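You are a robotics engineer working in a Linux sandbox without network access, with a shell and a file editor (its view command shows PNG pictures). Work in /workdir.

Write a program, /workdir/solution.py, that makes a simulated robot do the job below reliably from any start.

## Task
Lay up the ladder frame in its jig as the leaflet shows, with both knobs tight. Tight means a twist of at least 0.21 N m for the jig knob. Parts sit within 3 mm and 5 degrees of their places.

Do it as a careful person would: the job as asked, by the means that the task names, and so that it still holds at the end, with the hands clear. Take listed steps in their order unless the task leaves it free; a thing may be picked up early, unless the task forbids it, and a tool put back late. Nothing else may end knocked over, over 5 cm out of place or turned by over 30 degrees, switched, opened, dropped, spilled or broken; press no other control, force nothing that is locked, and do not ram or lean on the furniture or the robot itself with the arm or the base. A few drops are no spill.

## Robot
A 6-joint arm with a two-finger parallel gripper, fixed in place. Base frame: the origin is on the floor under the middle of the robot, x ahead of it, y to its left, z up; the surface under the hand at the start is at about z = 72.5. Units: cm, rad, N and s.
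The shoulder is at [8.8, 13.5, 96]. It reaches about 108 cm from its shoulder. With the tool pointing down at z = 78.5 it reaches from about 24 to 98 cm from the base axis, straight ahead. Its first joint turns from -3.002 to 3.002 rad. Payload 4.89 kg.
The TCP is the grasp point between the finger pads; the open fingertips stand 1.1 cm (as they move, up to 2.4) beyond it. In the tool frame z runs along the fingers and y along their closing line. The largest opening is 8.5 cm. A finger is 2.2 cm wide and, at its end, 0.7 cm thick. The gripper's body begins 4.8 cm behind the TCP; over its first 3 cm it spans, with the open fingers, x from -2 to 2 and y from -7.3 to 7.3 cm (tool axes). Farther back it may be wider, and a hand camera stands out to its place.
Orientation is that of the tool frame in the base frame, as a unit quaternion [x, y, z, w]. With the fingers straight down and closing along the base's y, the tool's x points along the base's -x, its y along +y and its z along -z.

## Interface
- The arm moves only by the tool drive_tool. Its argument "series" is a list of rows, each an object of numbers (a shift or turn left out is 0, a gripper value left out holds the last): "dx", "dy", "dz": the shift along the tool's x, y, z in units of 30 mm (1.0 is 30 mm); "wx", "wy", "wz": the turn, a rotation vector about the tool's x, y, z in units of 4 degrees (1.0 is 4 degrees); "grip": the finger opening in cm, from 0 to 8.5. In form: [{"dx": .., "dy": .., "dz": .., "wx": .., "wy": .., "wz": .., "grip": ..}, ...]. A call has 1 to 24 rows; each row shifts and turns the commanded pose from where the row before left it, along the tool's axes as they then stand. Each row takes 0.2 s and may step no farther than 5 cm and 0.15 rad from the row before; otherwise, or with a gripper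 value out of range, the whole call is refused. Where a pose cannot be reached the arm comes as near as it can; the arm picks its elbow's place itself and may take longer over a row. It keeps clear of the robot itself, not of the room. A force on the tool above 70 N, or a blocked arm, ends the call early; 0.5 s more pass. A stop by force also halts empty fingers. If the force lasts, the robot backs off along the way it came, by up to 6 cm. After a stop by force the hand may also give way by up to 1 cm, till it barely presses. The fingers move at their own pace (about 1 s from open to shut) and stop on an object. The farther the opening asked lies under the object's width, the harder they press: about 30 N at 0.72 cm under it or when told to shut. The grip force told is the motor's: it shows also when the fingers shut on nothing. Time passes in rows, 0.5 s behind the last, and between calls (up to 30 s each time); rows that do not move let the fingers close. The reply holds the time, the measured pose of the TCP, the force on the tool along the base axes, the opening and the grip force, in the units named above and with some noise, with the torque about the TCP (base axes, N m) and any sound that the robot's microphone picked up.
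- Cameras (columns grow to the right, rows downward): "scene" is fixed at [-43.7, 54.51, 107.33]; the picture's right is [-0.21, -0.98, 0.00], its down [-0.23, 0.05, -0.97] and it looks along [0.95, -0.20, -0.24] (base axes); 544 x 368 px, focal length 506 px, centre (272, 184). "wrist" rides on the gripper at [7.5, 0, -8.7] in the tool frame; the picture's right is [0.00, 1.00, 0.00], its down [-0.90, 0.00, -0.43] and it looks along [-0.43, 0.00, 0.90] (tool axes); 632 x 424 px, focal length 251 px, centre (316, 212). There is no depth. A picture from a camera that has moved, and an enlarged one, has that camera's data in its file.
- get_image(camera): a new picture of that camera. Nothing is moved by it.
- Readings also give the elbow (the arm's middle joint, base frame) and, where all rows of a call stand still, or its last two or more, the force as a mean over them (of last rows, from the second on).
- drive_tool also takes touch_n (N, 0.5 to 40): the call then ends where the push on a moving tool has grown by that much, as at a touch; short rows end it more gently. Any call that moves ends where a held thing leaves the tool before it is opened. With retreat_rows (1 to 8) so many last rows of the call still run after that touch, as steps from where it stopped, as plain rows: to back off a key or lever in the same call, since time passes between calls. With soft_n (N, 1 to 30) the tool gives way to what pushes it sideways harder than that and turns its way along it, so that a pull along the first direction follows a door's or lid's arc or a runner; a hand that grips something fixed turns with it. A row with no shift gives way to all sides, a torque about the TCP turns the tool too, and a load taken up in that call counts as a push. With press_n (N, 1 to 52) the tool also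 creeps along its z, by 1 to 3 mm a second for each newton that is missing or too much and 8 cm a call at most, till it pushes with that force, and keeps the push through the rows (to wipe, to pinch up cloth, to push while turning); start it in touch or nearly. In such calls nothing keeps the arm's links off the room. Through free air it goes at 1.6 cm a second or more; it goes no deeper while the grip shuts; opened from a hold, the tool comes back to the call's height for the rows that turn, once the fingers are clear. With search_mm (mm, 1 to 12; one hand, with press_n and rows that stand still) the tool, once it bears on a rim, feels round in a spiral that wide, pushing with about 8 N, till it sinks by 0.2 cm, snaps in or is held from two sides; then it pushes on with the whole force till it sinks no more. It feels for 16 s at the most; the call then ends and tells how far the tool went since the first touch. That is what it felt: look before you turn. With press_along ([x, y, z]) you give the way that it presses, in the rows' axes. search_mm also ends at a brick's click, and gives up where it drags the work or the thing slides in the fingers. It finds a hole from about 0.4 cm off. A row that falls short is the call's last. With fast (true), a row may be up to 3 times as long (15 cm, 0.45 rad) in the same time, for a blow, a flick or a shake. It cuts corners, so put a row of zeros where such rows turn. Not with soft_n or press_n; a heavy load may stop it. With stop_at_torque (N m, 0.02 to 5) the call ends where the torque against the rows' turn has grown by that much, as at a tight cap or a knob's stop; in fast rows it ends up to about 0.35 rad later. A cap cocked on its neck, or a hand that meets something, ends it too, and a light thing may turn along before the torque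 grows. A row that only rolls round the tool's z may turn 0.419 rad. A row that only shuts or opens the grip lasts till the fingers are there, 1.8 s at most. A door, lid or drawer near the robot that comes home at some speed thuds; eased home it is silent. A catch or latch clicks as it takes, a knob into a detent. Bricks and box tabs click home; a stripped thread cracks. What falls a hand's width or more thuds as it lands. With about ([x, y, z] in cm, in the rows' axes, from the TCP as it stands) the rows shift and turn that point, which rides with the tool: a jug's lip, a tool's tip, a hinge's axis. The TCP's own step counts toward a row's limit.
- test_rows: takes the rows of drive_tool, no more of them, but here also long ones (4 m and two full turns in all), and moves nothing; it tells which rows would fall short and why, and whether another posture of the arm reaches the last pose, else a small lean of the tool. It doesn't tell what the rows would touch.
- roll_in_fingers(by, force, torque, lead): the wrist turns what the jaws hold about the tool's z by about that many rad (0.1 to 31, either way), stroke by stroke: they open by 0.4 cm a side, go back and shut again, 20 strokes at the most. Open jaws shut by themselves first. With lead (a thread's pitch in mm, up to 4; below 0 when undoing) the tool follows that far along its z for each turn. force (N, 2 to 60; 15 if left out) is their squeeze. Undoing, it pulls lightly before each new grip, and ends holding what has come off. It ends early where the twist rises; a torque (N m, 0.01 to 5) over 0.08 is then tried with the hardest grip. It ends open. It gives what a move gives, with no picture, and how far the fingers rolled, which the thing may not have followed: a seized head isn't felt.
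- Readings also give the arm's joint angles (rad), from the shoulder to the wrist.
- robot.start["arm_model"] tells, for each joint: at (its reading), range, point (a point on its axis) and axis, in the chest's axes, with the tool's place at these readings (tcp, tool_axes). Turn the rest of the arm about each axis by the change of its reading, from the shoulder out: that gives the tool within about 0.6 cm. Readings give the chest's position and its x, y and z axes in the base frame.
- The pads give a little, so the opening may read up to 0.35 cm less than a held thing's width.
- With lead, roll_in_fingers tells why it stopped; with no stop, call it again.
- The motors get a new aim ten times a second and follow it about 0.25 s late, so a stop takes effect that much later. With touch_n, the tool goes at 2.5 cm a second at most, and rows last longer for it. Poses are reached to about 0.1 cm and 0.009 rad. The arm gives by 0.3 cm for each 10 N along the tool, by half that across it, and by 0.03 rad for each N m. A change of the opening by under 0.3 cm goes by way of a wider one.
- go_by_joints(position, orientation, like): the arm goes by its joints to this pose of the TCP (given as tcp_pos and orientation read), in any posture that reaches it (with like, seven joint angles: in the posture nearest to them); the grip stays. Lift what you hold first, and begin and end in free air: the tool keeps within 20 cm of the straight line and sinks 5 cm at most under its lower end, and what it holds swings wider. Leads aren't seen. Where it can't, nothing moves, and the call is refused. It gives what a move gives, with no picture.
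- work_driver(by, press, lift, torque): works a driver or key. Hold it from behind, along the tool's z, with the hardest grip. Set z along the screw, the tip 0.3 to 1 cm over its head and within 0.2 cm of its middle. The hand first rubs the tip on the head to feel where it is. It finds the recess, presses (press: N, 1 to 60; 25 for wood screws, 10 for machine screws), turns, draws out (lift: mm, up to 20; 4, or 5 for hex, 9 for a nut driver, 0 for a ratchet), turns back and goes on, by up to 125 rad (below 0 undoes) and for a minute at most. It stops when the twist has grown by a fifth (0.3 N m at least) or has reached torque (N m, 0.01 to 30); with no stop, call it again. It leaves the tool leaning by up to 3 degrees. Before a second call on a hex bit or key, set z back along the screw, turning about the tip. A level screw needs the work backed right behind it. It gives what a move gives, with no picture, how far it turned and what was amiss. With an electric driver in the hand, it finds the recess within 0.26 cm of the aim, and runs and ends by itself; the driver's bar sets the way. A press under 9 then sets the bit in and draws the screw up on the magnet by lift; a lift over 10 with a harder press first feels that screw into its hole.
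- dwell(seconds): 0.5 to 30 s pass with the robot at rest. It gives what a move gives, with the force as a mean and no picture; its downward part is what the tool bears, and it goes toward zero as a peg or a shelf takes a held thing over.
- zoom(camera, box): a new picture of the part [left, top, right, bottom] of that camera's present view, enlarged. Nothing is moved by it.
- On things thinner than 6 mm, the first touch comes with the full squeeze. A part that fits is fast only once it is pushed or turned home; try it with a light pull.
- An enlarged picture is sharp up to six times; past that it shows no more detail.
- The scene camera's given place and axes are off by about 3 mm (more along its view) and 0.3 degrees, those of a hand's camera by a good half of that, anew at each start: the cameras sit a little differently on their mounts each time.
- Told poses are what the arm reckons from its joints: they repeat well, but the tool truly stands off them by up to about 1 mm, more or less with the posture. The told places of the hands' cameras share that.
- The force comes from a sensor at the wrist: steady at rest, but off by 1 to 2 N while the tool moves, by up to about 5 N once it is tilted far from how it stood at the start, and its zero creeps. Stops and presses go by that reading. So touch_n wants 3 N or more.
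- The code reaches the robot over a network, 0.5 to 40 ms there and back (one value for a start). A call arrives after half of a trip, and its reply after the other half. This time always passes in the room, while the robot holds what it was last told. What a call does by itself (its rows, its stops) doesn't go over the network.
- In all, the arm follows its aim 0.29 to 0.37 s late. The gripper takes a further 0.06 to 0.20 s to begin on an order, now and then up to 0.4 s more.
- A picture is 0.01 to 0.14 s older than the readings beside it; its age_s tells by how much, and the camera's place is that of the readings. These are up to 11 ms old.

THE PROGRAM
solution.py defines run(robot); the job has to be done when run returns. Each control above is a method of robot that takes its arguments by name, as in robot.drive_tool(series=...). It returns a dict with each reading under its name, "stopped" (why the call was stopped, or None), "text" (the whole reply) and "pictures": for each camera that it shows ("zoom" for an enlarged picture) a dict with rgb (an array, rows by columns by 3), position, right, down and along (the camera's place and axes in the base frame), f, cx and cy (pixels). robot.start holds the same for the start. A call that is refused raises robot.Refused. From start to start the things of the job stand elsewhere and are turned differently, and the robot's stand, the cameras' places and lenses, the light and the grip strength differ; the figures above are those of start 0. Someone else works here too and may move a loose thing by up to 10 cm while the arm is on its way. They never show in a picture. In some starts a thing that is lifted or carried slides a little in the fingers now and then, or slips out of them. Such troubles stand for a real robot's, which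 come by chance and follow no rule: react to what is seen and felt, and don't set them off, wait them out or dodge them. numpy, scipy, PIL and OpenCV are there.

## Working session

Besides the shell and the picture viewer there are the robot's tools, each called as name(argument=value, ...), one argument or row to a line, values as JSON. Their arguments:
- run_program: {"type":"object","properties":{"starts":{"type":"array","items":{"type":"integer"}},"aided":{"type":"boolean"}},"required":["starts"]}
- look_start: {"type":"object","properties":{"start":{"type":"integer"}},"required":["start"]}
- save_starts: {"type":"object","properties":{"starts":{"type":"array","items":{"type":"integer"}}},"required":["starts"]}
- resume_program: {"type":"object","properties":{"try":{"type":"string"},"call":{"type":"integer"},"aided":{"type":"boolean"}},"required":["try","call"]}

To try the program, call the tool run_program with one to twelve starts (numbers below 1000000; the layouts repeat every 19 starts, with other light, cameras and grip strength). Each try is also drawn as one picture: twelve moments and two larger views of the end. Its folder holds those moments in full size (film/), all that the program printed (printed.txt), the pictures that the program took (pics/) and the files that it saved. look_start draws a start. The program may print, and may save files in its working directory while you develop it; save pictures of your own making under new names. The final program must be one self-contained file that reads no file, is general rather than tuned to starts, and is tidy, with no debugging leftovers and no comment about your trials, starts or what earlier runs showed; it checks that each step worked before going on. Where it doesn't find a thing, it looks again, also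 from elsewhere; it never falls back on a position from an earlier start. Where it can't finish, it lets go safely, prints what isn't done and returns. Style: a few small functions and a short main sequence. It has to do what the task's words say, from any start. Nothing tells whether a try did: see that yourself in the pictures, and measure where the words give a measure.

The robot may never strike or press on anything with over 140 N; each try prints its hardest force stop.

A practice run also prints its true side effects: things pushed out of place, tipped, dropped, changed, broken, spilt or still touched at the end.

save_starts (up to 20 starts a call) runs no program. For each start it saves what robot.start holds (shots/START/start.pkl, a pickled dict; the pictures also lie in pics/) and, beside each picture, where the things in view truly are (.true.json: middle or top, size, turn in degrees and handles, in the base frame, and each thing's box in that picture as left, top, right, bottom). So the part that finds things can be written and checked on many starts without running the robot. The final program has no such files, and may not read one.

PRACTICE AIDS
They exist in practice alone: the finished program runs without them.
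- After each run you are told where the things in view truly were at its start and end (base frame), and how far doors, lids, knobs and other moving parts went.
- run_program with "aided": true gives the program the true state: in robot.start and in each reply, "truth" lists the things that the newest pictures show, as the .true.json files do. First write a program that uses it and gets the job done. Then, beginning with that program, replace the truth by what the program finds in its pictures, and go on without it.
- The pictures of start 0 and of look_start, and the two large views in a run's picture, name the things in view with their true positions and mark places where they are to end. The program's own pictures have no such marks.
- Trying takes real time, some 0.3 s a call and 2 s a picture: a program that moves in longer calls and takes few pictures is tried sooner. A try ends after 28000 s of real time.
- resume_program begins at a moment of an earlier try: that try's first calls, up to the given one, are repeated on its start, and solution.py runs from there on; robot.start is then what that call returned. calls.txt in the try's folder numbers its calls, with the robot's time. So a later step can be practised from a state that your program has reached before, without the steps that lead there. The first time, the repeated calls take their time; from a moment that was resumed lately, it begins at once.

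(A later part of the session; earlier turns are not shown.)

run_program(
  starts=[413,414,415,416,417,418,419,420,421,422,423,424],
)

```text
start 413: the program ran to its end; ended at 1027 s after 518 calls; force stops 0; side effects: none; picture: runs/033_start413/film.png
truly, at the start (base frame, cm): jig pin middle [50.2, 12.3, 75.2], turned 9.0 degrees; flanged bush middle [80.0, 6.7, 74.3], turned 53.0 degrees; jig pin middle [36.0, 15.1, 75.2], turned 123.0 degrees; flanged bush middle [61.9, -8.6, 74.3], turned 41.0 degrees; jig pin middle [86.4, -3.3, 75.2], turned -20.0 degrees; flanged bush middle [81.6, -0.3, 74.3], turned 134.0 degrees; jig pin middle [50.1, 6.4, 75.2], turned 58.0 degrees; flanged bush middle [73.3, 28.4, 74.3], turned 18.0 degrees; side rail middle [33.2, 45.3, 73.7], turned 45.0 degrees; slotted end tube middle [18.7, 59.6, 73.7], turned -122.0 degrees; lifting lug middle [70.9, 13.5, 76.2], turned -46.0 degrees; bridge clamp middle [22.5, 28.8, 73.1], turned -43.0 degrees; side rail middle [30.8, 51.6, 73.7], turned 45.0 degrees; slotted end tube middle [11.8, 52.8, 73.7], turned 135.0 degrees; lifting lug middle [74.2, 16.6, 76.2], turned -46.0 degrees; bridge clamp middle [42.6, 14.9, 73.1], turned 102.0 degrees
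truly, at the end (base frame, cm): jig pin middle [50.1, 44.7, 77.0], turned -7.0 degrees; flanged bush middle [46.4, 45.4, 78.1], turned 81.0 degrees; jig pin middle [36.5, 31.2, 77.0], turned 153.0 degrees; flanged bush middle [56.3, 14.8, 78.1], turned 67.0 degrees; jig pin middle [65.9, 28.9, 77.0], turned 11.0 degrees; flanged bush middle [66.4, 25.0, 78.1], turned -143.0 degrees; jig pin middle [52.4, 15.3, 77.0], turned 74.0 degrees; flanged bush middle [36.0, 35.0, 78.1], turned 37.0 degrees; side rail middle [56.4, 35.2, 77.3], turned -45.0 degrees; slotted end tube middle [40.9, 40.4, 77.3], turned -135.0 degrees; lifting lug middle [40.8, 40.5, 79.3], turned 45.0 degrees; bridge clamp middle [56.5, 24.8, 79.2], turned 45.0 degrees; side rail middle [46.1, 24.9, 77.3], turned -45.0 degrees; slotted end tube middle [61.7, 19.6, 77.3], turned 45.0 degrees; lifting lug middle [61.7, 19.7, 79.3], turned 45.0 degrees; bridge clamp middle [46.1, 35.3, 79.2], turned -135.0 degrees
The frame is laid up and clamped.
sim time 1026.8

start 414: the program ran to its end; ended at 1091 s after 518 calls; force stops 0; side effects: none; picture: runs/033_start414/film.png
truly, at the start (base frame, cm): jig pin middle [61.5, 19.1, 75.2], turned 101.0 degrees; flanged bush middle [50.1, 2.2, 73.4], turned -65.0 degrees; jig pin middle [82.9, 5.7, 75.2], turned -47.0 degrees; flanged bush middle [81.6, 18.9, 74.3], turned -31.0 degrees; jig pin middle [73.6, 29.2, 75.2], turned -110.0 degrees; flanged bush middle [83.4, 13.9, 74.3], turned -75.0 degrees; jig pin middle [87.8, 20.2, 75.2], turned 57.0 degrees; flanged bush middle [60.2, 41.8, 74.3], turned 114.0 degrees; side rail middle [29.2, 46.8, 73.7], turned 43.0 degrees; slotted end tube middle [21.8, 57.7,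 73.7], turned -126.0 degrees; lifting lug middle [69.9, 16.3, 76.2], turned -45.0 degrees; bridge clamp middle [28.8, 25.9, 73.1], turned 147.0 degrees; side rail middle [25.5, 53.0, 73.7], turned 45.0 degrees; slotted end tube middle [28.5, 72.6, 73.7], turned -154.0 degrees; lifting lug middle [73.1, 19.5, 76.2], turned -45.0 degrees; bridge clamp middle [44.5, 12.8, 73.1], turned -60.0 degrees
truly, at the end (base frame, cm): jig pin middle [33.1, 34.7, 77.0], turned 175.0 degrees; flanged bush middle [63.0, 28.6, 78.1], turned -172.0 degrees; jig pin middle [48.9, 18.9, 77.0], turned -48.0 degrees; flanged bush middle [42.9, 48.9, 78.1], turned -16.0 degrees; jig pin middle [46.6, 48.3, 77.0], turned -79.0 degrees; flanged bush middle [52.7, 18.3, 78.1], turned -67.0 degrees; jig pin middle [62.4, 32.5, 77.0], turned 79.0 degrees; flanged bush middle [32.5, 38.5, 78.1], turned 128.0 degrees; side rail middle [42.6, 28.4, 77.3], turned -45.0 degrees; slotted end tube middle [37.3, 43.9, 77.3], turned -135.0 degrees; lifting lug middle [37.3, 44.0, 79.3], turned 45.0 degrees; bridge clamp middle [42.5, 38.8, 79.2], turned -135.0 degrees; side rail middle [52.9, 38.7, 77.3], turned -45.0 degrees; slotted end tube middle [58.2, 23.1, 77.3], turned -135.0 degrees; lifting lug middle [58.2, 23.1, 79.3], turned 45.0 degrees; bridge clamp middle [52.9, 28.4, 79.2], turned 45.0 degrees
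Trying again: the part slipped out of the fingers.
The frame is laid up and clamped.
sim time 1090.9

start 415: the program ran to its end; ended at 1173 s after 554 calls; force stops 0; side effects: none; picture: runs/033_start415/film.png
truly, at the start (base frame, cm): jig pin middle [58.1, 12.4, 76.4], turned 23.0 degrees; flanged bush middle [49.0, 15.2, 74.3], turned 48.0 degrees; jig pin middle [91.0, 7.1, 75.2], turned -7.0 degrees; flanged bush middle [75.0, 45.7, 74.3], turned -130.0 degrees; jig pin middle [44.3, 30.0, 76.4], turned -39.0 degrees; flanged bush middle [57.0, 19.9, 74.3], turned -99.0 degrees; jig pin middle [83.4, 0.8, 75.2], turned 117.0 degrees; flanged bush middle [61.0, 6.1, 74.3], turned -87.0 degrees; side rail middle [43.5, 54.4, 73.7], turned 39.0 degrees; slotted end tube middle [24.5, 65.0, 73.7], turned -60.0 degrees; lifting lug middle [81.7, 20.9, 76.2], turned -45.0 degrees; bridge clamp middle [40.8, 31.8, 73.1], turned -29.0 degrees; side rail middle [39.6, 60.4, 73.7], turned 43.0 degrees; slotted end tube middle [39.6, 77.6, 73.7], turned 137.0 degrees; lifting lug middle [84.9, 24.0, 76.2], turned -45.0 degrees; bridge clamp middle [53.9, 17.1, 73.1], turned -45.0 degrees
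truly, at the end (base frame, cm): jig pin middle [57.2, 51.8, 77.0], turned 56.0 degrees; flanged bush middle [43.1, 42.0, 78.1], turned 109.0 degrees; jig pin middle [73.1, 36.0, 77.0], turned 12.0 degrees; flanged bush middle [53.3, 52.3, 78.1], turned -130.0 degrees; jig pin middle [43.6, 38.3, 77.0], turned -37.0 degrees; flanged bush middle [73.5, 32.2, 78.1], turned -106.0 degrees; jig pin middle [59.5, 22.4, 77.0], turned 147.0 degrees; flanged bush middle [63.4, 21.9, 78.1], turned -93.0 degrees; side rail middle [63.4, 42.3, 77.3], turned -45.0 degrees; slotted end tube middle [47.9, 47.5, 77.3], turned -135.0 degrees; lifting lug middle [47.9, 47.5, 79.3], turned 45.0 degrees; bridge clamp middle [63.5, 31.9, 79.2], turned 45.0 degrees; side rail middle [53.2, 32.0, 77.3], turned -45.0 degrees; slotted end tube middle [68.7, 26.7, 77.3], turned 45.0 degrees; lifting lug middle [68.7, 26.7, 79.3], turned 45.0 degrees; bridge clamp middle [53.1, 42.3, 79.2], turned 45.0 degrees
Trying again: the bush has slid too far in the fingers.
The frame is laid up and clamped.
sim time 1173.3

start 416: the program ran to its end; ended at 1491 s after 672 calls; force stops 0; side effects: none; picture: runs/033_start416/film.png
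truly, at the start (base frame, cm): jig pin middle [78.1, 29.0, 75.2], turned -85.0 degrees; flanged bush middle [95.5, 37.0, 74.3], turned 91.0 degrees; jig pin middle [86.0, -3.1, 75.2], turned 132.0 degrees; flanged bush middle [83.1, 29.9, 75.0], turned -104.0 degrees; jig pin middle [98.0, 17.1, 75.2], turned -139.0 degrees; flanged bush middle [97.8, 28.6, 74.3], turned -75.0 degrees; jig pin middle [52.0, 22.6, 75.2], turned 71.0 degrees; flanged bush middle [96.1, 22.5, 74.3], turned -60.0 degrees; side rail middle [39.1, 50.6, 73.7], turned 45.0 degrees; slotted end tube middle [17.9, 58.4, 73.7], turned -122.0 degrees; lifting lug middle [81.7, 20.9, 76.2], turned -45.0 degrees; bridge clamp middle [39.6, 33.0, 73.1], turned -47.0 degrees; side rail middle [37.3, 62.9, 73.7], turned 40.0 degrees; slotted end tube middle [32.5, 76.1, 73.7], turned 27.0 degrees; lifting lug middle [84.9, 24.0, 76.2], turned -45.0 degrees; bridge clamp middle [53.6, 13.0, 73.1], turned 144.0 degrees
truly, at the end (base frame, cm): jig pin middle [57.2, 51.8, 77.0], turned -42.0 degrees; flanged bush middle [63.3, 21.8, 78.1], turned 54.0 degrees; jig pin middle [73.1, 36.0, 77.0], turned 124.0 degrees; flanged bush middle [43.1, 42.0, 78.1], turned 3.0 degrees; jig pin middle [59.5, 22.4, 77.0], turned 14.0 degrees; flanged bush middle [53.5, 52.3, 78.1], turned -52.0 degrees; jig pin middle [43.7, 38.3, 77.0], turned 69.0 degrees; flanged bush middle [73.6, 32.3, 78.1], turned -44.0 degrees; side rail middle [63.5, 42.2, 77.3], turned -45.0 degrees; slotted end tube middle [47.9, 47.5, 77.3], turned -135.0 degrees; lifting lug middle [48.0, 47.6, 79.3], turned 45.0 degrees; bridge clamp middle [63.6, 31.9, 79.2], turned 45.0 degrees; side rail middle [53.2, 31.9, 77.3], turned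 -45.0 degrees; slotted end tube middle [68.9, 26.8, 77.3], turned 46.0 degrees; lifting lug middle [68.8, 26.8, 79.3], turned 46.0 degrees; bridge clamp middle [53.1, 42.3, 79.2], turned -135.0 degrees
Trying again: the part slipped out of the fingers.
Trying again: the pin is not seen in the fingers.
Trying again: the part slipped out of the fingers.
Trying again: the pin holds fast.
Trying again: the fingers did not get the pin.
Trying again: the pin is not where it was.
Trying again: the part slipped out of the fingers.
Trying again: the part slipped out of the fingers.
The frame is laid up and clamped.
sim time 1490.8

start 417: the program ran to its end; ended at 1133 s after 564 calls; force stops 0; side effects: none; picture: runs/033_start417/film.png
truly, at the start (base frame, cm): jig pin middle [68.4, -0.3, 75.2], turned -168.0 degrees; flanged bush middle [103.8, 25.1, 74.3], turned -50.0 degrees; jig pin middle [56.3, 12.1, 76.4], turned -33.0 degrees; flanged bush middle [79.3, 20.4, 74.3], turned -21.0 degrees; jig pin middle [73.3, 15.1, 75.2], turned 145.0 degrees; flanged bush middle [80.3, -4.4, 74.3], turned 28.0 degrees; jig pin middle [79.1, 35.7, 75.2], turned 136.0 degrees; flanged bush middle [84.0, 1.7, 74.3], turned 97.0 degrees; side rail middle [42.1, 48.0, 73.7], turned 43.0 degrees; slotted end tube middle [25.7, 51.9, 73.7], turned 16.0 degrees; lifting lug middle [86.5, 16.7, 76.2], turned -48.0 degrees; bridge clamp middle [41.4, 29.3, 73.1], turned -55.0 degrees; side rail middle [43.9, 58.2, 73.7], turned 49.0 degrees; slotted end tube middle [37.5, 70.7, 73.7], turned -151.0 degrees; lifting lug middle [89.9, 19.7, 76.2], turned -48.0 degrees; bridge clamp middle [55.7, 13.8, 73.1], turned 131.0 degrees
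truly, at the end (base frame, cm): jig pin middle [76.6, 32.4, 77.0], turned -136.0 degrees; flanged bush middle [77.1, 28.6, 78.1], turned -113.0 degrees; jig pin middle [47.2, 34.8, 77.0], turned -33.0 degrees; flanged bush middle [46.7, 38.6, 78.1], turned 81.0 degrees; jig pin middle [63.0, 18.9, 77.0], turned 143.0 degrees; flanged bush middle [66.9, 18.3, 78.1], turned 36.0 degrees; jig pin middle [60.7, 48.3, 77.0], turned 136.0 degrees; flanged bush middle [57.0, 48.7, 78.1], turned 128.0 degrees; side rail middle [56.8, 28.4, 77.3], turned -45.0 degrees; slotted end tube middle [51.5, 44.0, 77.3], turned 45.0 degrees; lifting lug middle [51.5, 44.0, 79.3], turned 45.0 degrees; bridge clamp middle [56.6, 38.8, 79.2], turned 45.0 degrees; side rail middle [67.0, 38.7, 77.3], turned -45.0 degrees; slotted end tube middle [72.3, 23.2, 77.3], turned -135.0 degrees; lifting lug middle [72.3, 23.2, 79.3], turned 44.0 degrees; bridge clamp middle [67.1, 28.3, 79.2], turned -135.0 degrees
Trying again: the part slipped out of the fingers.
Trying again: the fingers did not get the end tube.
The frame is laid up and clamped.
sim time 1132.9

start 418: the program ran to its end; ended at 1070 s after 661 calls; force stops 0; side effects: none; picture: runs/033_start418/film.png
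truly, at the start (base frame, cm): jig pin middle [83.7, -10.1, 75.2], turned 90.0 degrees; flanged bush middle [91.9, 19.8, 74.3], turned 36.0 degrees; jig pin middle [40.9, 17.7, 76.4], turned -141.0 degrees; flanged bush middle [79.8, 27.0, 74.3], turned 153.0 degrees; jig pin middle [83.1, -1.6, 75.2], turned -2.0 degrees; flanged bush middle [58.8, 0.9, 73.4], turned 59.0 degrees; jig pin middle [51.2, 8.3, 76.4], turned -49.0 degrees; flanged bush middle [101.5, 11.1, 74.3], turned 18.0 degrees; side rail middle [36.8, 41.7, 73.7], turned 45.0 degrees; slotted end tube middle [19.2, 47.2, 73.7], turned 15.0 degrees; lifting lug middle [77.0, 10.2, 76.2], turned -41.0 degrees; bridge clamp middle [35.5, 23.4, 73.1], turned -47.0 degrees; side rail middle [33.6, 48.1, 73.7], turned 51.0 degrees; slotted end tube middle [29.2, 65.9, 73.7], turned -171.0 degrees; lifting lug middle [79.9, 13.6, 76.2], turned -41.0 degrees; bridge clamp middle [51.6, 8.6, 73.1], turned -63.0 degrees
truly, at the end (base frame, cm): jig pin middle [69.5, 25.4, 77.0], turned 120.0 degrees; flanged bush middle [49.9, 41.8, 78.1], turned 66.0 degrees; jig pin middle [40.2, 27.7, 77.0], turned -124.0 degrees; flanged bush middle [39.7, 31.5, 78.1], turned -161.0 degrees; jig pin middle [56.0, 11.9, 77.0], turned 11.0 degrees; flanged bush middle [70.1, 21.6, 78.1], turned 127.0 degrees; jig pin middle [53.6, 41.2, 77.0], turned -16.0 degrees; flanged bush middle [59.8, 11.4, 78.1], turned 25.0 degrees; side rail middle [60.0, 31.7, 77.3], turned -45.0 degrees; slotted end tube middle [44.4, 37.0, 77.3], turned 45.0 degrees; lifting lug middle [44.4, 37.0, 79.3], turned 45.0 degrees; bridge clamp middle [35.5, 23.4, 73.1], turned -47.0 degrees; side rail middle [49.7, 21.4, 77.3], turned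 -45.0 degrees; slotted end tube middle [65.3, 16.2, 77.3], turned -135.0 degrees; lifting lug middle [65.3, 16.2, 79.3], turned 45.0 degrees; bridge clamp middle [51.6, 8.6, 73.1], turned -63.0 degrees
Trying again: the fingers met something by the clamp.
Trying again: the fingers met something by the clamp.
Trying again: the fingers met something by the clamp.
Trying again: the fingers met something by the clamp.
Trying again: the fingers met something by the clamp.
Trying again: the fingers met something by the clamp.
Trying again: the fingers met something by the clamp.
Trying again: the fingers met something by the clamp.
Trying again: the fingers met something by the clamp.
Trying again: the fingers met something by the clamp.
Trying again: the fingers met something by the clamp.
Trying again: the fingers met something by the clamp.
Trying again: the fingers met something by the clamp.
Trying again: the fingers met something by the clamp.
Trying again: the fingers met something by the clamp.
Trying again: the fingers met something by the clamp.
Stopped: a clamp could not be seated.
Not done: clamp, clamp, knob, knob.
sim time 1070.2

start 419: the program ran to its end; ended at 1225 s after 578 calls; force stops 0; side effects: none; picture: runs/033_start419/film.png
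truly, at the start (base frame, cm): jig pin middle [82.7, 13.5, 75.2], turned -9.0 degrees; flanged bush middle [76.7, 37.1, 74.3], turned 23.0 degrees; jig pin middle [46.9, 16.9, 76.4], turned -4.0 degrees; flanged bush middle [52.7, 17.5, 74.3], turned -62.0 degrees; jig pin middle [45.4, 12.6, 75.2], turned 75.0 degrees; flanged bush middle [74.4, 17.2, 74.3], turned 133.0 degrees; jig pin middle [61.3, 0.9, 75.2], turned -34.0 degrees; flanged bush middle [89.2, 28.4, 74.3], turned 19.0 degrees; side rail middle [29.7, 55.9, 73.7], turned 45.0 degrees; slotted end tube middle [9.8, 63.3, 73.7], turned 34.0 degrees; lifting lug middle [71.1, 24.4, 76.2], turned -45.0 degrees; bridge clamp middle [28.5, 36.3, 73.1], turned -39.0 degrees; side rail middle [27.8, 63.6, 73.7], turned 52.0 degrees; slotted end tube middle [25.2, 84.3, 73.7], turned -129.0 degrees; lifting lug middle [74.2, 27.6, 76.2], turned -45.0 degrees; bridge clamp middle [42.4, 21.6, 73.1], turned -44.0 degrees
truly, at the end (base frame, cm): jig pin middle [46.6, 55.3, 77.0], turned 37.0 degrees; flanged bush middle [42.9, 55.9, 78.1], turned 42.0 degrees; jig pin middle [62.4, 39.5, 77.0], turned -176.0 degrees; flanged bush middle [32.5, 45.6, 78.1], turned 84.0 degrees; jig pin middle [33.0, 41.8, 77.0], turned 125.0 degrees; flanged bush middle [52.7, 25.3, 78.1], turned -168.0 degrees; jig pin middle [48.9, 26.0, 77.0], turned -11.0 degrees; flanged bush middle [63.0, 35.8, 78.1], turned 65.0 degrees; side rail middle [52.9, 45.9, 77.3], turned -45.0 degrees; slotted end tube middle [37.3, 51.1, 77.3], turned 45.0 degrees; lifting lug middle [37.3, 51.0, 79.3], turned 45.0 degrees; bridge clamp middle [42.5, 46.0, 79.2], turned 45.0 degrees; side rail middle [42.6, 35.4, 77.3], turned -45.0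 degrees; slotted end tube middle [58.1, 30.1, 77.3], turned -135.0 degrees; lifting lug middle [58.1, 30.0, 79.3], turned 45.0 degrees; bridge clamp middle [53.0, 35.5, 79.2], turned 45.0 degrees
Trying again: the part slipped out of the fingers.
Trying again: the part slipped out of the fingers.
Trying again: the fingers did not get the rail.
The frame is laid up and clamped.
sim time 1225.0

start 420: the program ran to its end; ended at 1085 s after 516 calls; force stops 0; side effects: none; picture: runs/033_start420/film.png
truly, at the start (base frame, cm): jig pin middle [83.9, 3.5, 75.2], turned 119.0 degrees; flanged bush middle [81.8, 38.9, 74.3], turned -51.0 degrees; jig pin middle [60.5, 8.3, 75.2], turned -22.0 degrees; flanged bush middle [73.7, -0.3, 74.3], turned -49.0 degrees; jig pin middle [60.3, 16.8, 75.2], turned -55.0 degrees; flanged bush middle [91.6, 29.8, 74.3], turned 59.0 degrees; jig pin middle [70.1, 24.7, 75.2], turned 70.0 degrees; flanged bush middle [79.9, -3.9, 74.3], turned 35.0 degrees; side rail middle [35.0, 53.7, 73.7], turned 40.0 degrees; slotted end tube middle [26.3, 65.3, 73.7], turned 38.0 degrees; lifting lug middle [78.1, 24.4, 76.2], turned -45.0 degrees; bridge clamp middle [11.4, 66.3, 73.1], turned 54.0 degrees; side rail middle [32.4, 61.6, 73.7], turned 43.0 degrees; slotted end tube middle [36.8, 79.8, 73.7], turned 71.0 degrees; lifting lug middle [81.3, 27.6, 76.2], turned -45.0 degrees; bridge clamp middle [47.7, 22.5, 73.1], turned -58.0 degrees
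truly, at the end (base frame, cm): jig pin middle [69.5, 39.5, 77.0], turned 138.0 degrees; flanged bush middle [39.6, 45.7, 78.1], turned -7.0 degrees; jig pin middle [55.9, 26.0, 77.0], turned -5.0 degrees; flanged bush middle [59.7, 25.5, 78.1], turned -18.0 degrees; jig pin middle [40.1, 41.8, 77.0], turned -24.0 degrees; flanged bush middle [49.9, 56.0, 78.1], turned 59.0 degrees; jig pin middle [53.6, 55.4, 77.0], turned 117.0 degrees; flanged bush middle [70.1, 35.8, 78.1], turned 109.0 degrees; side rail middle [59.9, 45.9, 77.3], turned -45.0 degrees; slotted end tube middle [44.4, 51.1, 77.3], turned 45.0 degrees; lifting lug middle [44.4, 51.1, 79.3], turned 46.0 degrees; bridge clamp middle [60.1, 35.4, 79.2], turned 45.0 degrees; side rail middle [49.6, 35.5, 77.3], turned -45.0 degrees; slotted end tube middle [65.2, 30.2, 77.3], turned 45.0 degrees; lifting lug middle [65.2, 30.2, 79.3], turned 46.0 degrees; bridge clamp middle [49.5, 45.9, 79.2], turned 45.0 degrees
Trying again: the fingers did not get the end tube.
The frame is laid up and clamped.
sim time 1085.4

start 421: the program ran to its end; ended at 1177 s after 596 calls; force stops 0; side effects: none; picture: runs/033_start421/film.png
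truly, at the start (base frame, cm): jig pin middle [39.0, 27.4, 75.2], turned 77.0 degrees; flanged bush middle [84.2, 43.0, 74.3], turned -98.0 degrees; jig pin middle [54.2, 16.4, 76.4], turned -30.0 degrees; flanged bush middle [93.0, 14.7, 74.3], turned 91.0 degrees; jig pin middle [71.9, 18.4, 75.2], turned 123.0 degrees; flanged bush middle [80.3, 39.1, 74.3], turned -88.0 degrees; jig pin middle [93.3, 3.5, 75.2], turned 104.0 degrees; flanged bush middle [79.4, 28.3, 74.3], turned 47.0 degrees; side rail middle [40.3, 52.3, 73.7], turned 45.0 degrees; slotted end tube middle [18.3, 63.2, 73.7], turned 44.0 degrees; lifting lug middle [85.2, 23.4, 76.2], turned -44.0 degrees; bridge clamp middle [39.9, 34.8, 73.1], turned -51.0 degrees; side rail middle [37.4, 57.6, 73.7], turned 40.0 degrees; slotted end tube middle [37.0, 83.0, 73.7], turned -38.0 degrees; lifting lug middle [88.4, 26.6, 76.2], turned -44.0 degrees; bridge clamp middle [54.0, 17.2, 73.1], turned -57.0 degrees
truly, at the end (base frame, cm): jig pin middle [43.7, 38.2, 77.0], turned 91.0 degrees; flanged bush middle [53.5, 52.3, 78.1], turned -127.0 degrees; jig pin middle [57.2, 51.8, 77.0], turned 1.0 degrees; flanged bush middle [73.7, 32.2, 78.1], turned 151.0 degrees; jig pin middle [59.5, 22.4, 77.0], turned 139.0 degrees; flanged bush middle [43.1, 42.1, 78.1], turned -54.0 degrees; jig pin middle [73.1, 36.0, 77.0], turned 120.0 degrees; flanged bush middle [63.3, 21.9, 78.1], turned 107.0 degrees; side rail middle [63.6, 42.3, 77.3], turned -45.0 degrees; slotted end tube middle [48.0, 47.7, 77.3], turned 45.0 degrees; lifting lug middle [48.0, 47.7, 79.3], turned 45.0 degrees; bridge clamp middle [63.6, 31.9, 79.2], turned -135.0 degrees; side rail middle [53.1, 32.0, 77.3], turned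 -45.0 degrees; slotted end tube middle [68.7, 26.7, 77.3], turned -135.0 degrees; lifting lug middle [68.7, 26.6, 79.3], turned 45.0 degrees; bridge clamp middle [53.2, 42.4, 79.2], turned 45.0 degrees
Trying again: the part slipped out of the fingers.
Trying again: the lug does not go in.
The frame is laid up and clamped.
sim time 1176.5

start 422: the program ran to its end; ended at 1170 s after 527 calls; force stops 0; side effects: none; picture: runs/033_start422/film.png
truly, at the start (base frame, cm): jig pin middle [73.8, 4.1, 75.2], turned 21.0 degrees; flanged bush middle [41.6, 35.2, 74.3], turned 172.0 degrees; jig pin middle [84.0, 36.3, 75.2], turned -47.0 degrees; flanged bush middle [70.6, 27.2, 74.3], turned 51.0 degrees; jig pin middle [78.3, 35.3, 75.2], turned -10.0 degrees; flanged bush middle [73.9, -2.3, 74.3], turned 112.0 degrees; jig pin middle [58.0, 12.5, 73.5], turned 43.0 degrees; flanged bush middle [52.6, 12.2, 74.3], turned -51.0 degrees; side rail middle [37.9, 57.6, 73.7], turned 40.0 degrees; slotted end tube middle [20.3, 62.7, 73.7], turned -172.0 degrees; lifting lug middle [78.1, 24.4, 76.2], turned -45.0 degrees; bridge clamp middle [33.2, 34.1, 73.1], turned -46.0 degrees; side rail middle [30.3, 59.2, 73.7], turned 45.0 degrees; slotted end tube middle [35.6, 80.8, 73.7], turned -128.0 degrees; lifting lug middle [81.3, 27.6, 76.2], turned -45.0 degrees; bridge clamp middle [50.3, 21.8, 73.1], turned -49.0 degrees
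truly, at the end (base frame, cm): jig pin middle [55.9, 26.0, 77.0], turned 35.0 degrees; flanged bush middle [70.0, 35.7, 78.1], turned -167.0 degrees; jig pin middle [53.6, 55.4, 77.0], turned -18.0 degrees; flanged bush middle [49.9, 55.9, 78.1], turned 127.0 degrees; jig pin middle [40.1, 41.8, 77.0], turned 10.0 degrees; flanged bush middle [59.8, 25.4, 78.1], turned 141.0 degrees; jig pin middle [69.5, 39.5, 77.0], turned 94.0 degrees; flanged bush middle [39.6, 45.6, 78.1], turned 9.0 degrees; side rail middle [60.0, 45.9, 77.3], turned -45.0 degrees; slotted end tube middle [44.4, 51.1, 77.3], turned -135.0 degrees; lifting lug middle [44.5, 51.0, 79.3], turned 45.0 degrees; bridge clamp middle [49.6, 45.9, 79.2], turned 45.0 degrees; side rail middle [49.7, 35.4, 77.3], turned -45.0 degrees; slotted end tube middle [65.3, 30.3, 77.3], turned -135.0 degrees; lifting lug middle [65.3, 30.3, 79.3], turned 45.0 degrees; bridge clamp middle [60.1, 35.4, 79.2], turned 45.0 degrees
The frame is laid up and clamped.
sim time 1169.6

start 423: the program ran to its end; ended at 1048 s after 523 calls; force stops 0; side effects: none; picture: runs/033_start423/film.png
truly, at the start (base frame, cm): jig pin middle [75.1, 5.2, 75.2], turned -180.0 degrees; flanged bush middle [77.8, 38.3, 74.3], turned 154.0 degrees; jig pin middle [87.5, 0.3, 75.2], turned 159.0 degrees; flanged bush middle [66.3, -0.9, 74.3], turned 22.0 degrees; jig pin middle [72.2, 44.2, 75.2], turned 148.0 degrees; flanged bush middle [102.6, 21.7, 74.3], turned 151.0 degrees; jig pin middle [62.4, 8.8, 75.2], turned -94.0 degrees; flanged bush middle [66.1, 16.1, 74.3], turned 49.0 degrees; side rail middle [44.2, 54.5, 73.7], turned 46.0 degrees; slotted end tube middle [20.4, 56.2,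 73.7], turned -31.0 degrees; lifting lug middle [81.7, 20.9, 76.2], turned -45.0 degrees; bridge clamp middle [40.1, 33.4, 73.1], turned -38.0 degrees; side rail middle [40.5, 58.5, 73.7], turned 46.0 degrees; slotted end tube middle [29.7, 71.5, 73.7], turned 109.0 degrees; lifting lug middle [84.9, 24.0, 76.2], turned -45.0 degrees; bridge clamp middle [53.4, 19.3, 73.1], turned -40.0 degrees
truly, at the end (base frame, cm): jig pin middle [59.5, 22.4, 77.0], turned -164.0 degrees; flanged bush middle [53.6, 52.3, 78.1], turned 144.0 degrees; jig pin middle [73.0, 36.0, 77.0], turned -170.0 degrees; flanged bush middle [63.3, 21.8, 78.1], turned 51.0 degrees; jig pin middle [43.7, 38.2, 77.0], turned 146.0 degrees; flanged bush middle [73.7, 32.3, 78.1], turned -143.0 degrees; jig pin middle [57.2, 51.8, 77.0], turned -66.0 degrees; flanged bush middle [43.1, 42.0, 78.1], turned 154.0 degrees; side rail middle [53.2, 31.9, 77.3], turned -45.0 degrees; slotted end tube middle [47.9, 47.5, 77.3], turned -135.0 degrees; lifting lug middle [48.0, 47.5, 79.3], turned 45.0 degrees; bridge clamp middle [63.5, 31.9, 79.2], turned 45.0 degrees; side rail middle [63.6, 42.3, 77.3], turned -45.0 degrees; slotted end tube middle [68.7, 26.7, 77.3], turned 45.0 degrees; lifting lug middle [68.7, 26.7, 79.3], turned 45.0 degrees; bridge clamp middle [53.1, 42.4, 79.2], turned 45.0 degrees
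Trying again: the fingers met something by the rail.
The frame is laid up and clamped.
sim time 1047.9

start 424: the program ran to its end; ended at 1199 s after 569 calls; force stops 0; side effects: none; picture: runs/033_start424/film.png
truly, at the start (base frame, cm): jig pin middle [71.7, 3.5, 75.2], turned 146.0 degrees; flanged bush middle [42.4, 27.5, 74.3], turned -146.0 degrees; jig pin middle [51.1, 12.8, 75.2], turned -70.0 degrees; flanged bush middle [77.7, 41.1, 74.3], turned 133.0 degrees; jig pin middle [74.3, 33.9, 75.2], turned 48.0 degrees; flanged bush middle [29.0, 30.0, 74.3], turned -50.0 degrees; jig pin middle [38.3, 19.2, 75.2], turned 70.0 degrees; flanged bush middle [77.7, 0.9, 74.3], turned 141.0 degrees; side rail middle [28.0, 53.9, 73.7], turned 46.0 degrees; slotted end tube middle [5.5, 67.8, 73.7], turned 92.0 degrees; lifting lug middle [71.1, 24.4, 76.2], turned -45.0 degrees; bridge clamp middle [30.8, 37.1, 73.1], turned -33.0 degrees; side rail middle [28.9, 65.5, 73.7], turned 51.0 degrees; slotted end tube middle [22.5, 78.0, 73.7], turned 94.0 degrees; lifting lug middle [74.2, 27.6, 76.2], turned -45.0 degrees; bridge clamp middle [43.3, 20.6, 73.1], turned -45.0 degrees
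truly, at the end (base frame, cm): jig pin middle [62.4, 39.5, 77.0], turned -166.0 degrees; flanged bush middle [63.1, 35.8, 78.1], turned -132.0 degrees; jig pin middle [48.9, 25.9, 77.0], turned -56.0 degrees; flanged bush middle [42.9, 55.9, 78.1], turned 143.0 degrees; jig pin middle [46.6, 55.3, 77.0], turned 79.0 degrees; flanged bush middle [32.6, 45.6, 78.1], turned -20.0 degrees; jig pin middle [33.0, 41.8, 77.0], turned 100.0 degrees; flanged bush middle [52.7, 25.4, 78.1], turned 162.0 degrees; side rail middle [42.6, 35.4, 77.3], turned 135.0 degrees; slotted end tube middle [58.1, 30.2, 77.3], turned 45.0 degrees; lifting lug middle [37.3, 51.1, 79.3], turned 45.0 degrees; bridge clamp middle [53.0, 35.4, 79.2], turned 45.0 degrees; side rail middle [53.0, 45.8, 77.3], turned -45.0 degrees; slotted end tube middle [37.3, 51.1, 77.3], turned 45.0 degrees; lifting lug middle [58.1, 30.3, 79.3], turned 46.0 degrees; bridge clamp middle [42.5, 45.9, 79.2], turned 45.0 degrees
Trying again: the part slipped out of the fingers.
Trying again: the rail is not where it was.
Trying again: the part slipped out of the fingers.
The frame is laid up and clamped.
sim time 1199.2
```

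```bash
cd /workdir; head -3 runs/033_start418/log.txt | cut -c1-220; awk '$1>640' runs/033_start418/log.txt | cut -c1-250 | head -70
```

```text
  45 match bush 0.7 [43.96 22.22 -1.2  -0.   -0.   -0.01]
  84   close 0.88 [43.92 22.16 -1.28  0.    0.    0.13] [0. 0. 1.]
  84 match bush 0.69 [ 20.45 -15.25  -2.56  -1.96   0.1    2.35]
 650 match clamp 0.94 [-11.37 -15.84  -3.56  -0.     0.    -0.04]
 661 seen clamp 0.94 [-0.03 -0.03 -0.   -0.    0.    0.  ] grasp 1.39 2.5 [-11.37 -15.83  -0.9   -0.06  -3.14   0.  ]
 667 touch [ 0.01  0.01 -0.45 -0.    0.01 -0.  ]
 667 TROUBLE the fingers met something by the clamp 3.11 [35.64 23.41 75.56]  | stopped in row 12: the force on the tool changed by as much as was asked; the commanded pose now lies on the row's line, as far along as the tool got
 677 match clamp 0.94 [-11.38 -15.89  -3.56  -0.     0.    -0.04]
 688 seen clamp 0.94 [-0.03  0.01 -0.   -0.    0.    0.  ] grasp 1.29 2.5 [-11.38 -15.89  -0.9   -0.06  -3.14   0.  ]
 694 touch [-0.1   0.01 -0.41 -0.   -0.   -0.  ]
 694 TROUBLE the fingers met something by the clamp 3.08 [35.7  23.33 75.52]  | stopped in row 12: the force on the tool changed by as much as was asked; the commanded pose now lies on the row's line, as far along as the tool got
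 706 match clamp 0.94 [-11.38 -15.85  -3.56  -0.     0.    -0.04]
 720 seen clamp 0.94 [-0.01 -0.04 -0.   -0.    0.    0.  ] grasp 1.38 2.5 [-11.37 -15.84  -0.9   -0.06  -3.14   0.  ]
 726 touch [-0.05  0.07 -0.41 -0.01  0.    0.  ]
 726 TROUBLE the fingers met something by the clamp 3.11 [35.72 23.39 75.52]  | stopped in row 12: the force on the tool changed by as much as was asked; the commanded pose now lies on the row's line, as far along as the tool got
 735 match clamp 0.94 [-11.4  -15.88  -3.56  -0.     0.    -0.04]
 746 seen clamp 0.94 [ 0.02 -0.01 -0.   -0.   -0.    0.  ] grasp 1.31 2.5 [-11.4  -15.87  -0.9   -0.06  -3.14   0.  ]
 752 touch [-0.05 -0.02 -0.39 -0.01 -0.   -0.  ]
 752 TROUBLE the fingers met something by the clamp 3.11 [35.65 23.32 75.5 ]  | stopped in row 12: the force on the tool changed by as much as was asked; the commanded pose now lies on the row's line, as far along as the tool got
 763 match clamp 0.94 [-11.37 -15.9   -3.56  -0.     0.    -0.04]
 775 seen clamp 0.94 [-0.01  0.02 -0.   -0.   -0.    0.  ] grasp 1.28 2.5 [-11.36 -15.9   -0.9   -0.06  -3.14   0.  ]
 781 touch [-0.05 -0.   -0.4  -0.   -0.   -0.  ]
 781 TROUBLE the fingers met something by the clamp 3.11 [35.68 23.33 75.51]  | stopped in row 12: the force on the tool changed by as much as was asked; the commanded pose now lies on the row's line, as far along as the tool got
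 792 match clamp 0.94 [-11.36 -15.86  -3.56  -0.     0.    -0.04]
 806 seen clamp 0.94 [-0.04 -0.06 -0.    0.    0.    0.  ] grasp 1.36 2.5 [-11.36 -15.85  -0.9   -0.06  -3.14   0.  ]
 812 touch [-0.03  0.03 -0.4  -0.   -0.01 -0.  ]
 812 TROUBLE the fingers met something by the clamp 3.11 [35.65 23.36 75.51]  | stopped in row 12: the force on the tool changed by as much as was asked; the commanded pose now lies on the row's line, as far along as the tool got
 821 match clamp 0.94 [-11.39 -15.9   -3.56  -0.     0.    -0.04]
 832 seen clamp 0.94 [ 0.01 -0.   -0.   -0.    0.    0.  ] grasp 1.28 2.5 [-11.38 -15.89  -0.9   -0.06  -3.14   0.  ]
 838 touch [-0.04 -0.   -0.39 -0.    0.    0.  ]
 838 TROUBLE the fingers met something by the clamp 3.11 [35.66 23.32 75.5 ]  | stopped in row 12: the force on the tool changed by as much as was asked; the commanded pose now lies on the row's line, as far along as the tool got
 850 match clamp 0.94 [-11.37 -15.87  -3.56  -0.     0.    -0.04]
 864 seen clamp 0.94 [-0.02 -0.04 -0.   -0.    0.    0.  ] grasp 1.33 2.5 [-11.37 -15.87  -0.9   -0.06  -3.14   0.  ]
 870 touch [-0.03  0.05 -0.32 -0.01 -0.   -0.  ]
 870 TROUBLE the fingers met something by the clamp 3.08 [35.67 23.37 75.43]  | stopped in row 12: the force on the tool changed by as much as was asked; the commanded pose now lies on the row's line, as far along as the tool got
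 880 match clamp 0.94 [-11.4  -15.88  -3.56  -0.     0.    -0.04]
 890 seen clamp 0.94 [-0.   -0.02 -0.   -0.    0.    0.  ] grasp 1.31 2.5 [-11.4  -15.87  -0.9   -0.06  -3.14   0.  ]
 897 touch [-0.1   0.04 -0.5  -0.   -0.    0.  ]
 897 TROUBLE the fingers met something by the clamp 3.11 [35.71 23.33 75.61]  | stopped in row 12: the force on the tool changed by as much as was asked; the commanded pose now lies on the row's line, as far along as the tool got
 907 match clamp 0.94 [-11.38 -15.88  -3.56  -0.     0.    -0.04]
 919 seen clamp 0.94 [-0.02 -0.01 -0.   -0.    0.    0.  ] grasp 1.3 2.5 [-11.38 -15.88  -0.9   -0.06  -3.14   0.  ]
 925 touch [-0.05  0.02 -0.41 -0.    0.   -0.01]
 925 TROUBLE the fingers met something by the clamp 3.11 [35.67 23.35 75.52]  | stopped in row 12: the force on the tool changed by as much as was asked; the commanded pose now lies on the row's line, as far along as the tool got
 936 match clamp 0.94 [-11.37 -15.85  -3.56  -0.     0.    -0.04]
 949 seen clamp 0.94 [-0.02 -0.04 -0.   -0.    0.    0.  ] grasp 1.36 2.5 [-11.36 -15.85  -0.9   -0.06  -3.14   0.  ]
 955 touch [ 0.   -0.03 -0.36 -0.   -0.   -0.  ]
 955 TROUBLE the fingers met something by the clamp 3.11 [35.61 23.35 75.47]  | stopped in row 12: the force on the tool changed by as much as was asked; the commanded pose now lies on the row's line, as far along as the tool got
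 964 match clamp 0.94 [-11.38 -15.88  -3.56  -0.     0.    -0.04]
 975 seen clamp 0.94 [ 0.01 -0.02 -0.   -0.    0.    0.  ] grasp 1.3 2.5 [-11.38 -15.88  -0.9   -0.06  -3.14   0.  ]
 981 touch [-0.02  0.06 -0.37 -0.01  0.   -0.  ]
 981 TROUBLE the fingers met something by the clamp 3.11 [35.69 23.38 75.48]  | stopped in row 12: the force on the tool changed by as much as was asked; the commanded pose now lies on the row's line, as far along as the tool got
 993 match clamp 0.94 [-11.37 -15.86  -3.56  -0.     0.    -0.04]
1006 seen clamp 0.94 [-0.02 -0.04 -0.   -0.    0.    0.  ] grasp 1.35 2.5 [-11.37 -15.86  -0.9   -0.06  -3.14   0.  ]
1012 touch [-0.09 -0.01 -0.35 -0.01  0.    0.  ]
1012 TROUBLE the fingers met something by the clamp 3.11 [35.68 23.29 75.46]  | stopped in row 12: the force on the tool changed by as much as was asked; the commanded pose now lies on the row's line, as far along as the tool got
1022 match clamp 0.94 [-11.4  -15.87  -3.56  -0.     0.    -0.04]
1033 seen clamp 0.94 [ 0.02 -0.02 -0.   -0.    0.    0.  ] grasp 1.34 2.5 [-11.4  -15.86  -0.9   -0.06  -3.14   0.  ]
1039 touch [-0.04  0.03 -0.38 -0.    0.   -0.  ]
1039 TROUBLE the fingers met something by the clamp 3.11 [35.69 23.36 75.49]  | stopped in row 12: the force on the tool changed by as much as was asked; the commanded pose now lies on the row's line, as far along as the tool got
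1049 match clamp 0.94 [-11.37 -15.88  -3.56  -0.     0.    -0.04]
1061 seen clamp 0.94 [-0.04 -0.03 -0.    0.    0.    0.  ] grasp 1.32 2.5 [-11.37 -15.87  -0.9   -0.06  -3.14   0.  ]
1068 touch [-0.06 -0.03 -0.32 -0.    0.   -0.  ]
1068 TROUBLE the fingers met something by the clamp 3.11 [35.63 23.31 75.43]  | stopped in row 12: the force on the tool changed by as much as was asked; the commanded pose now lies on the row's line, as far along as the tool got
```

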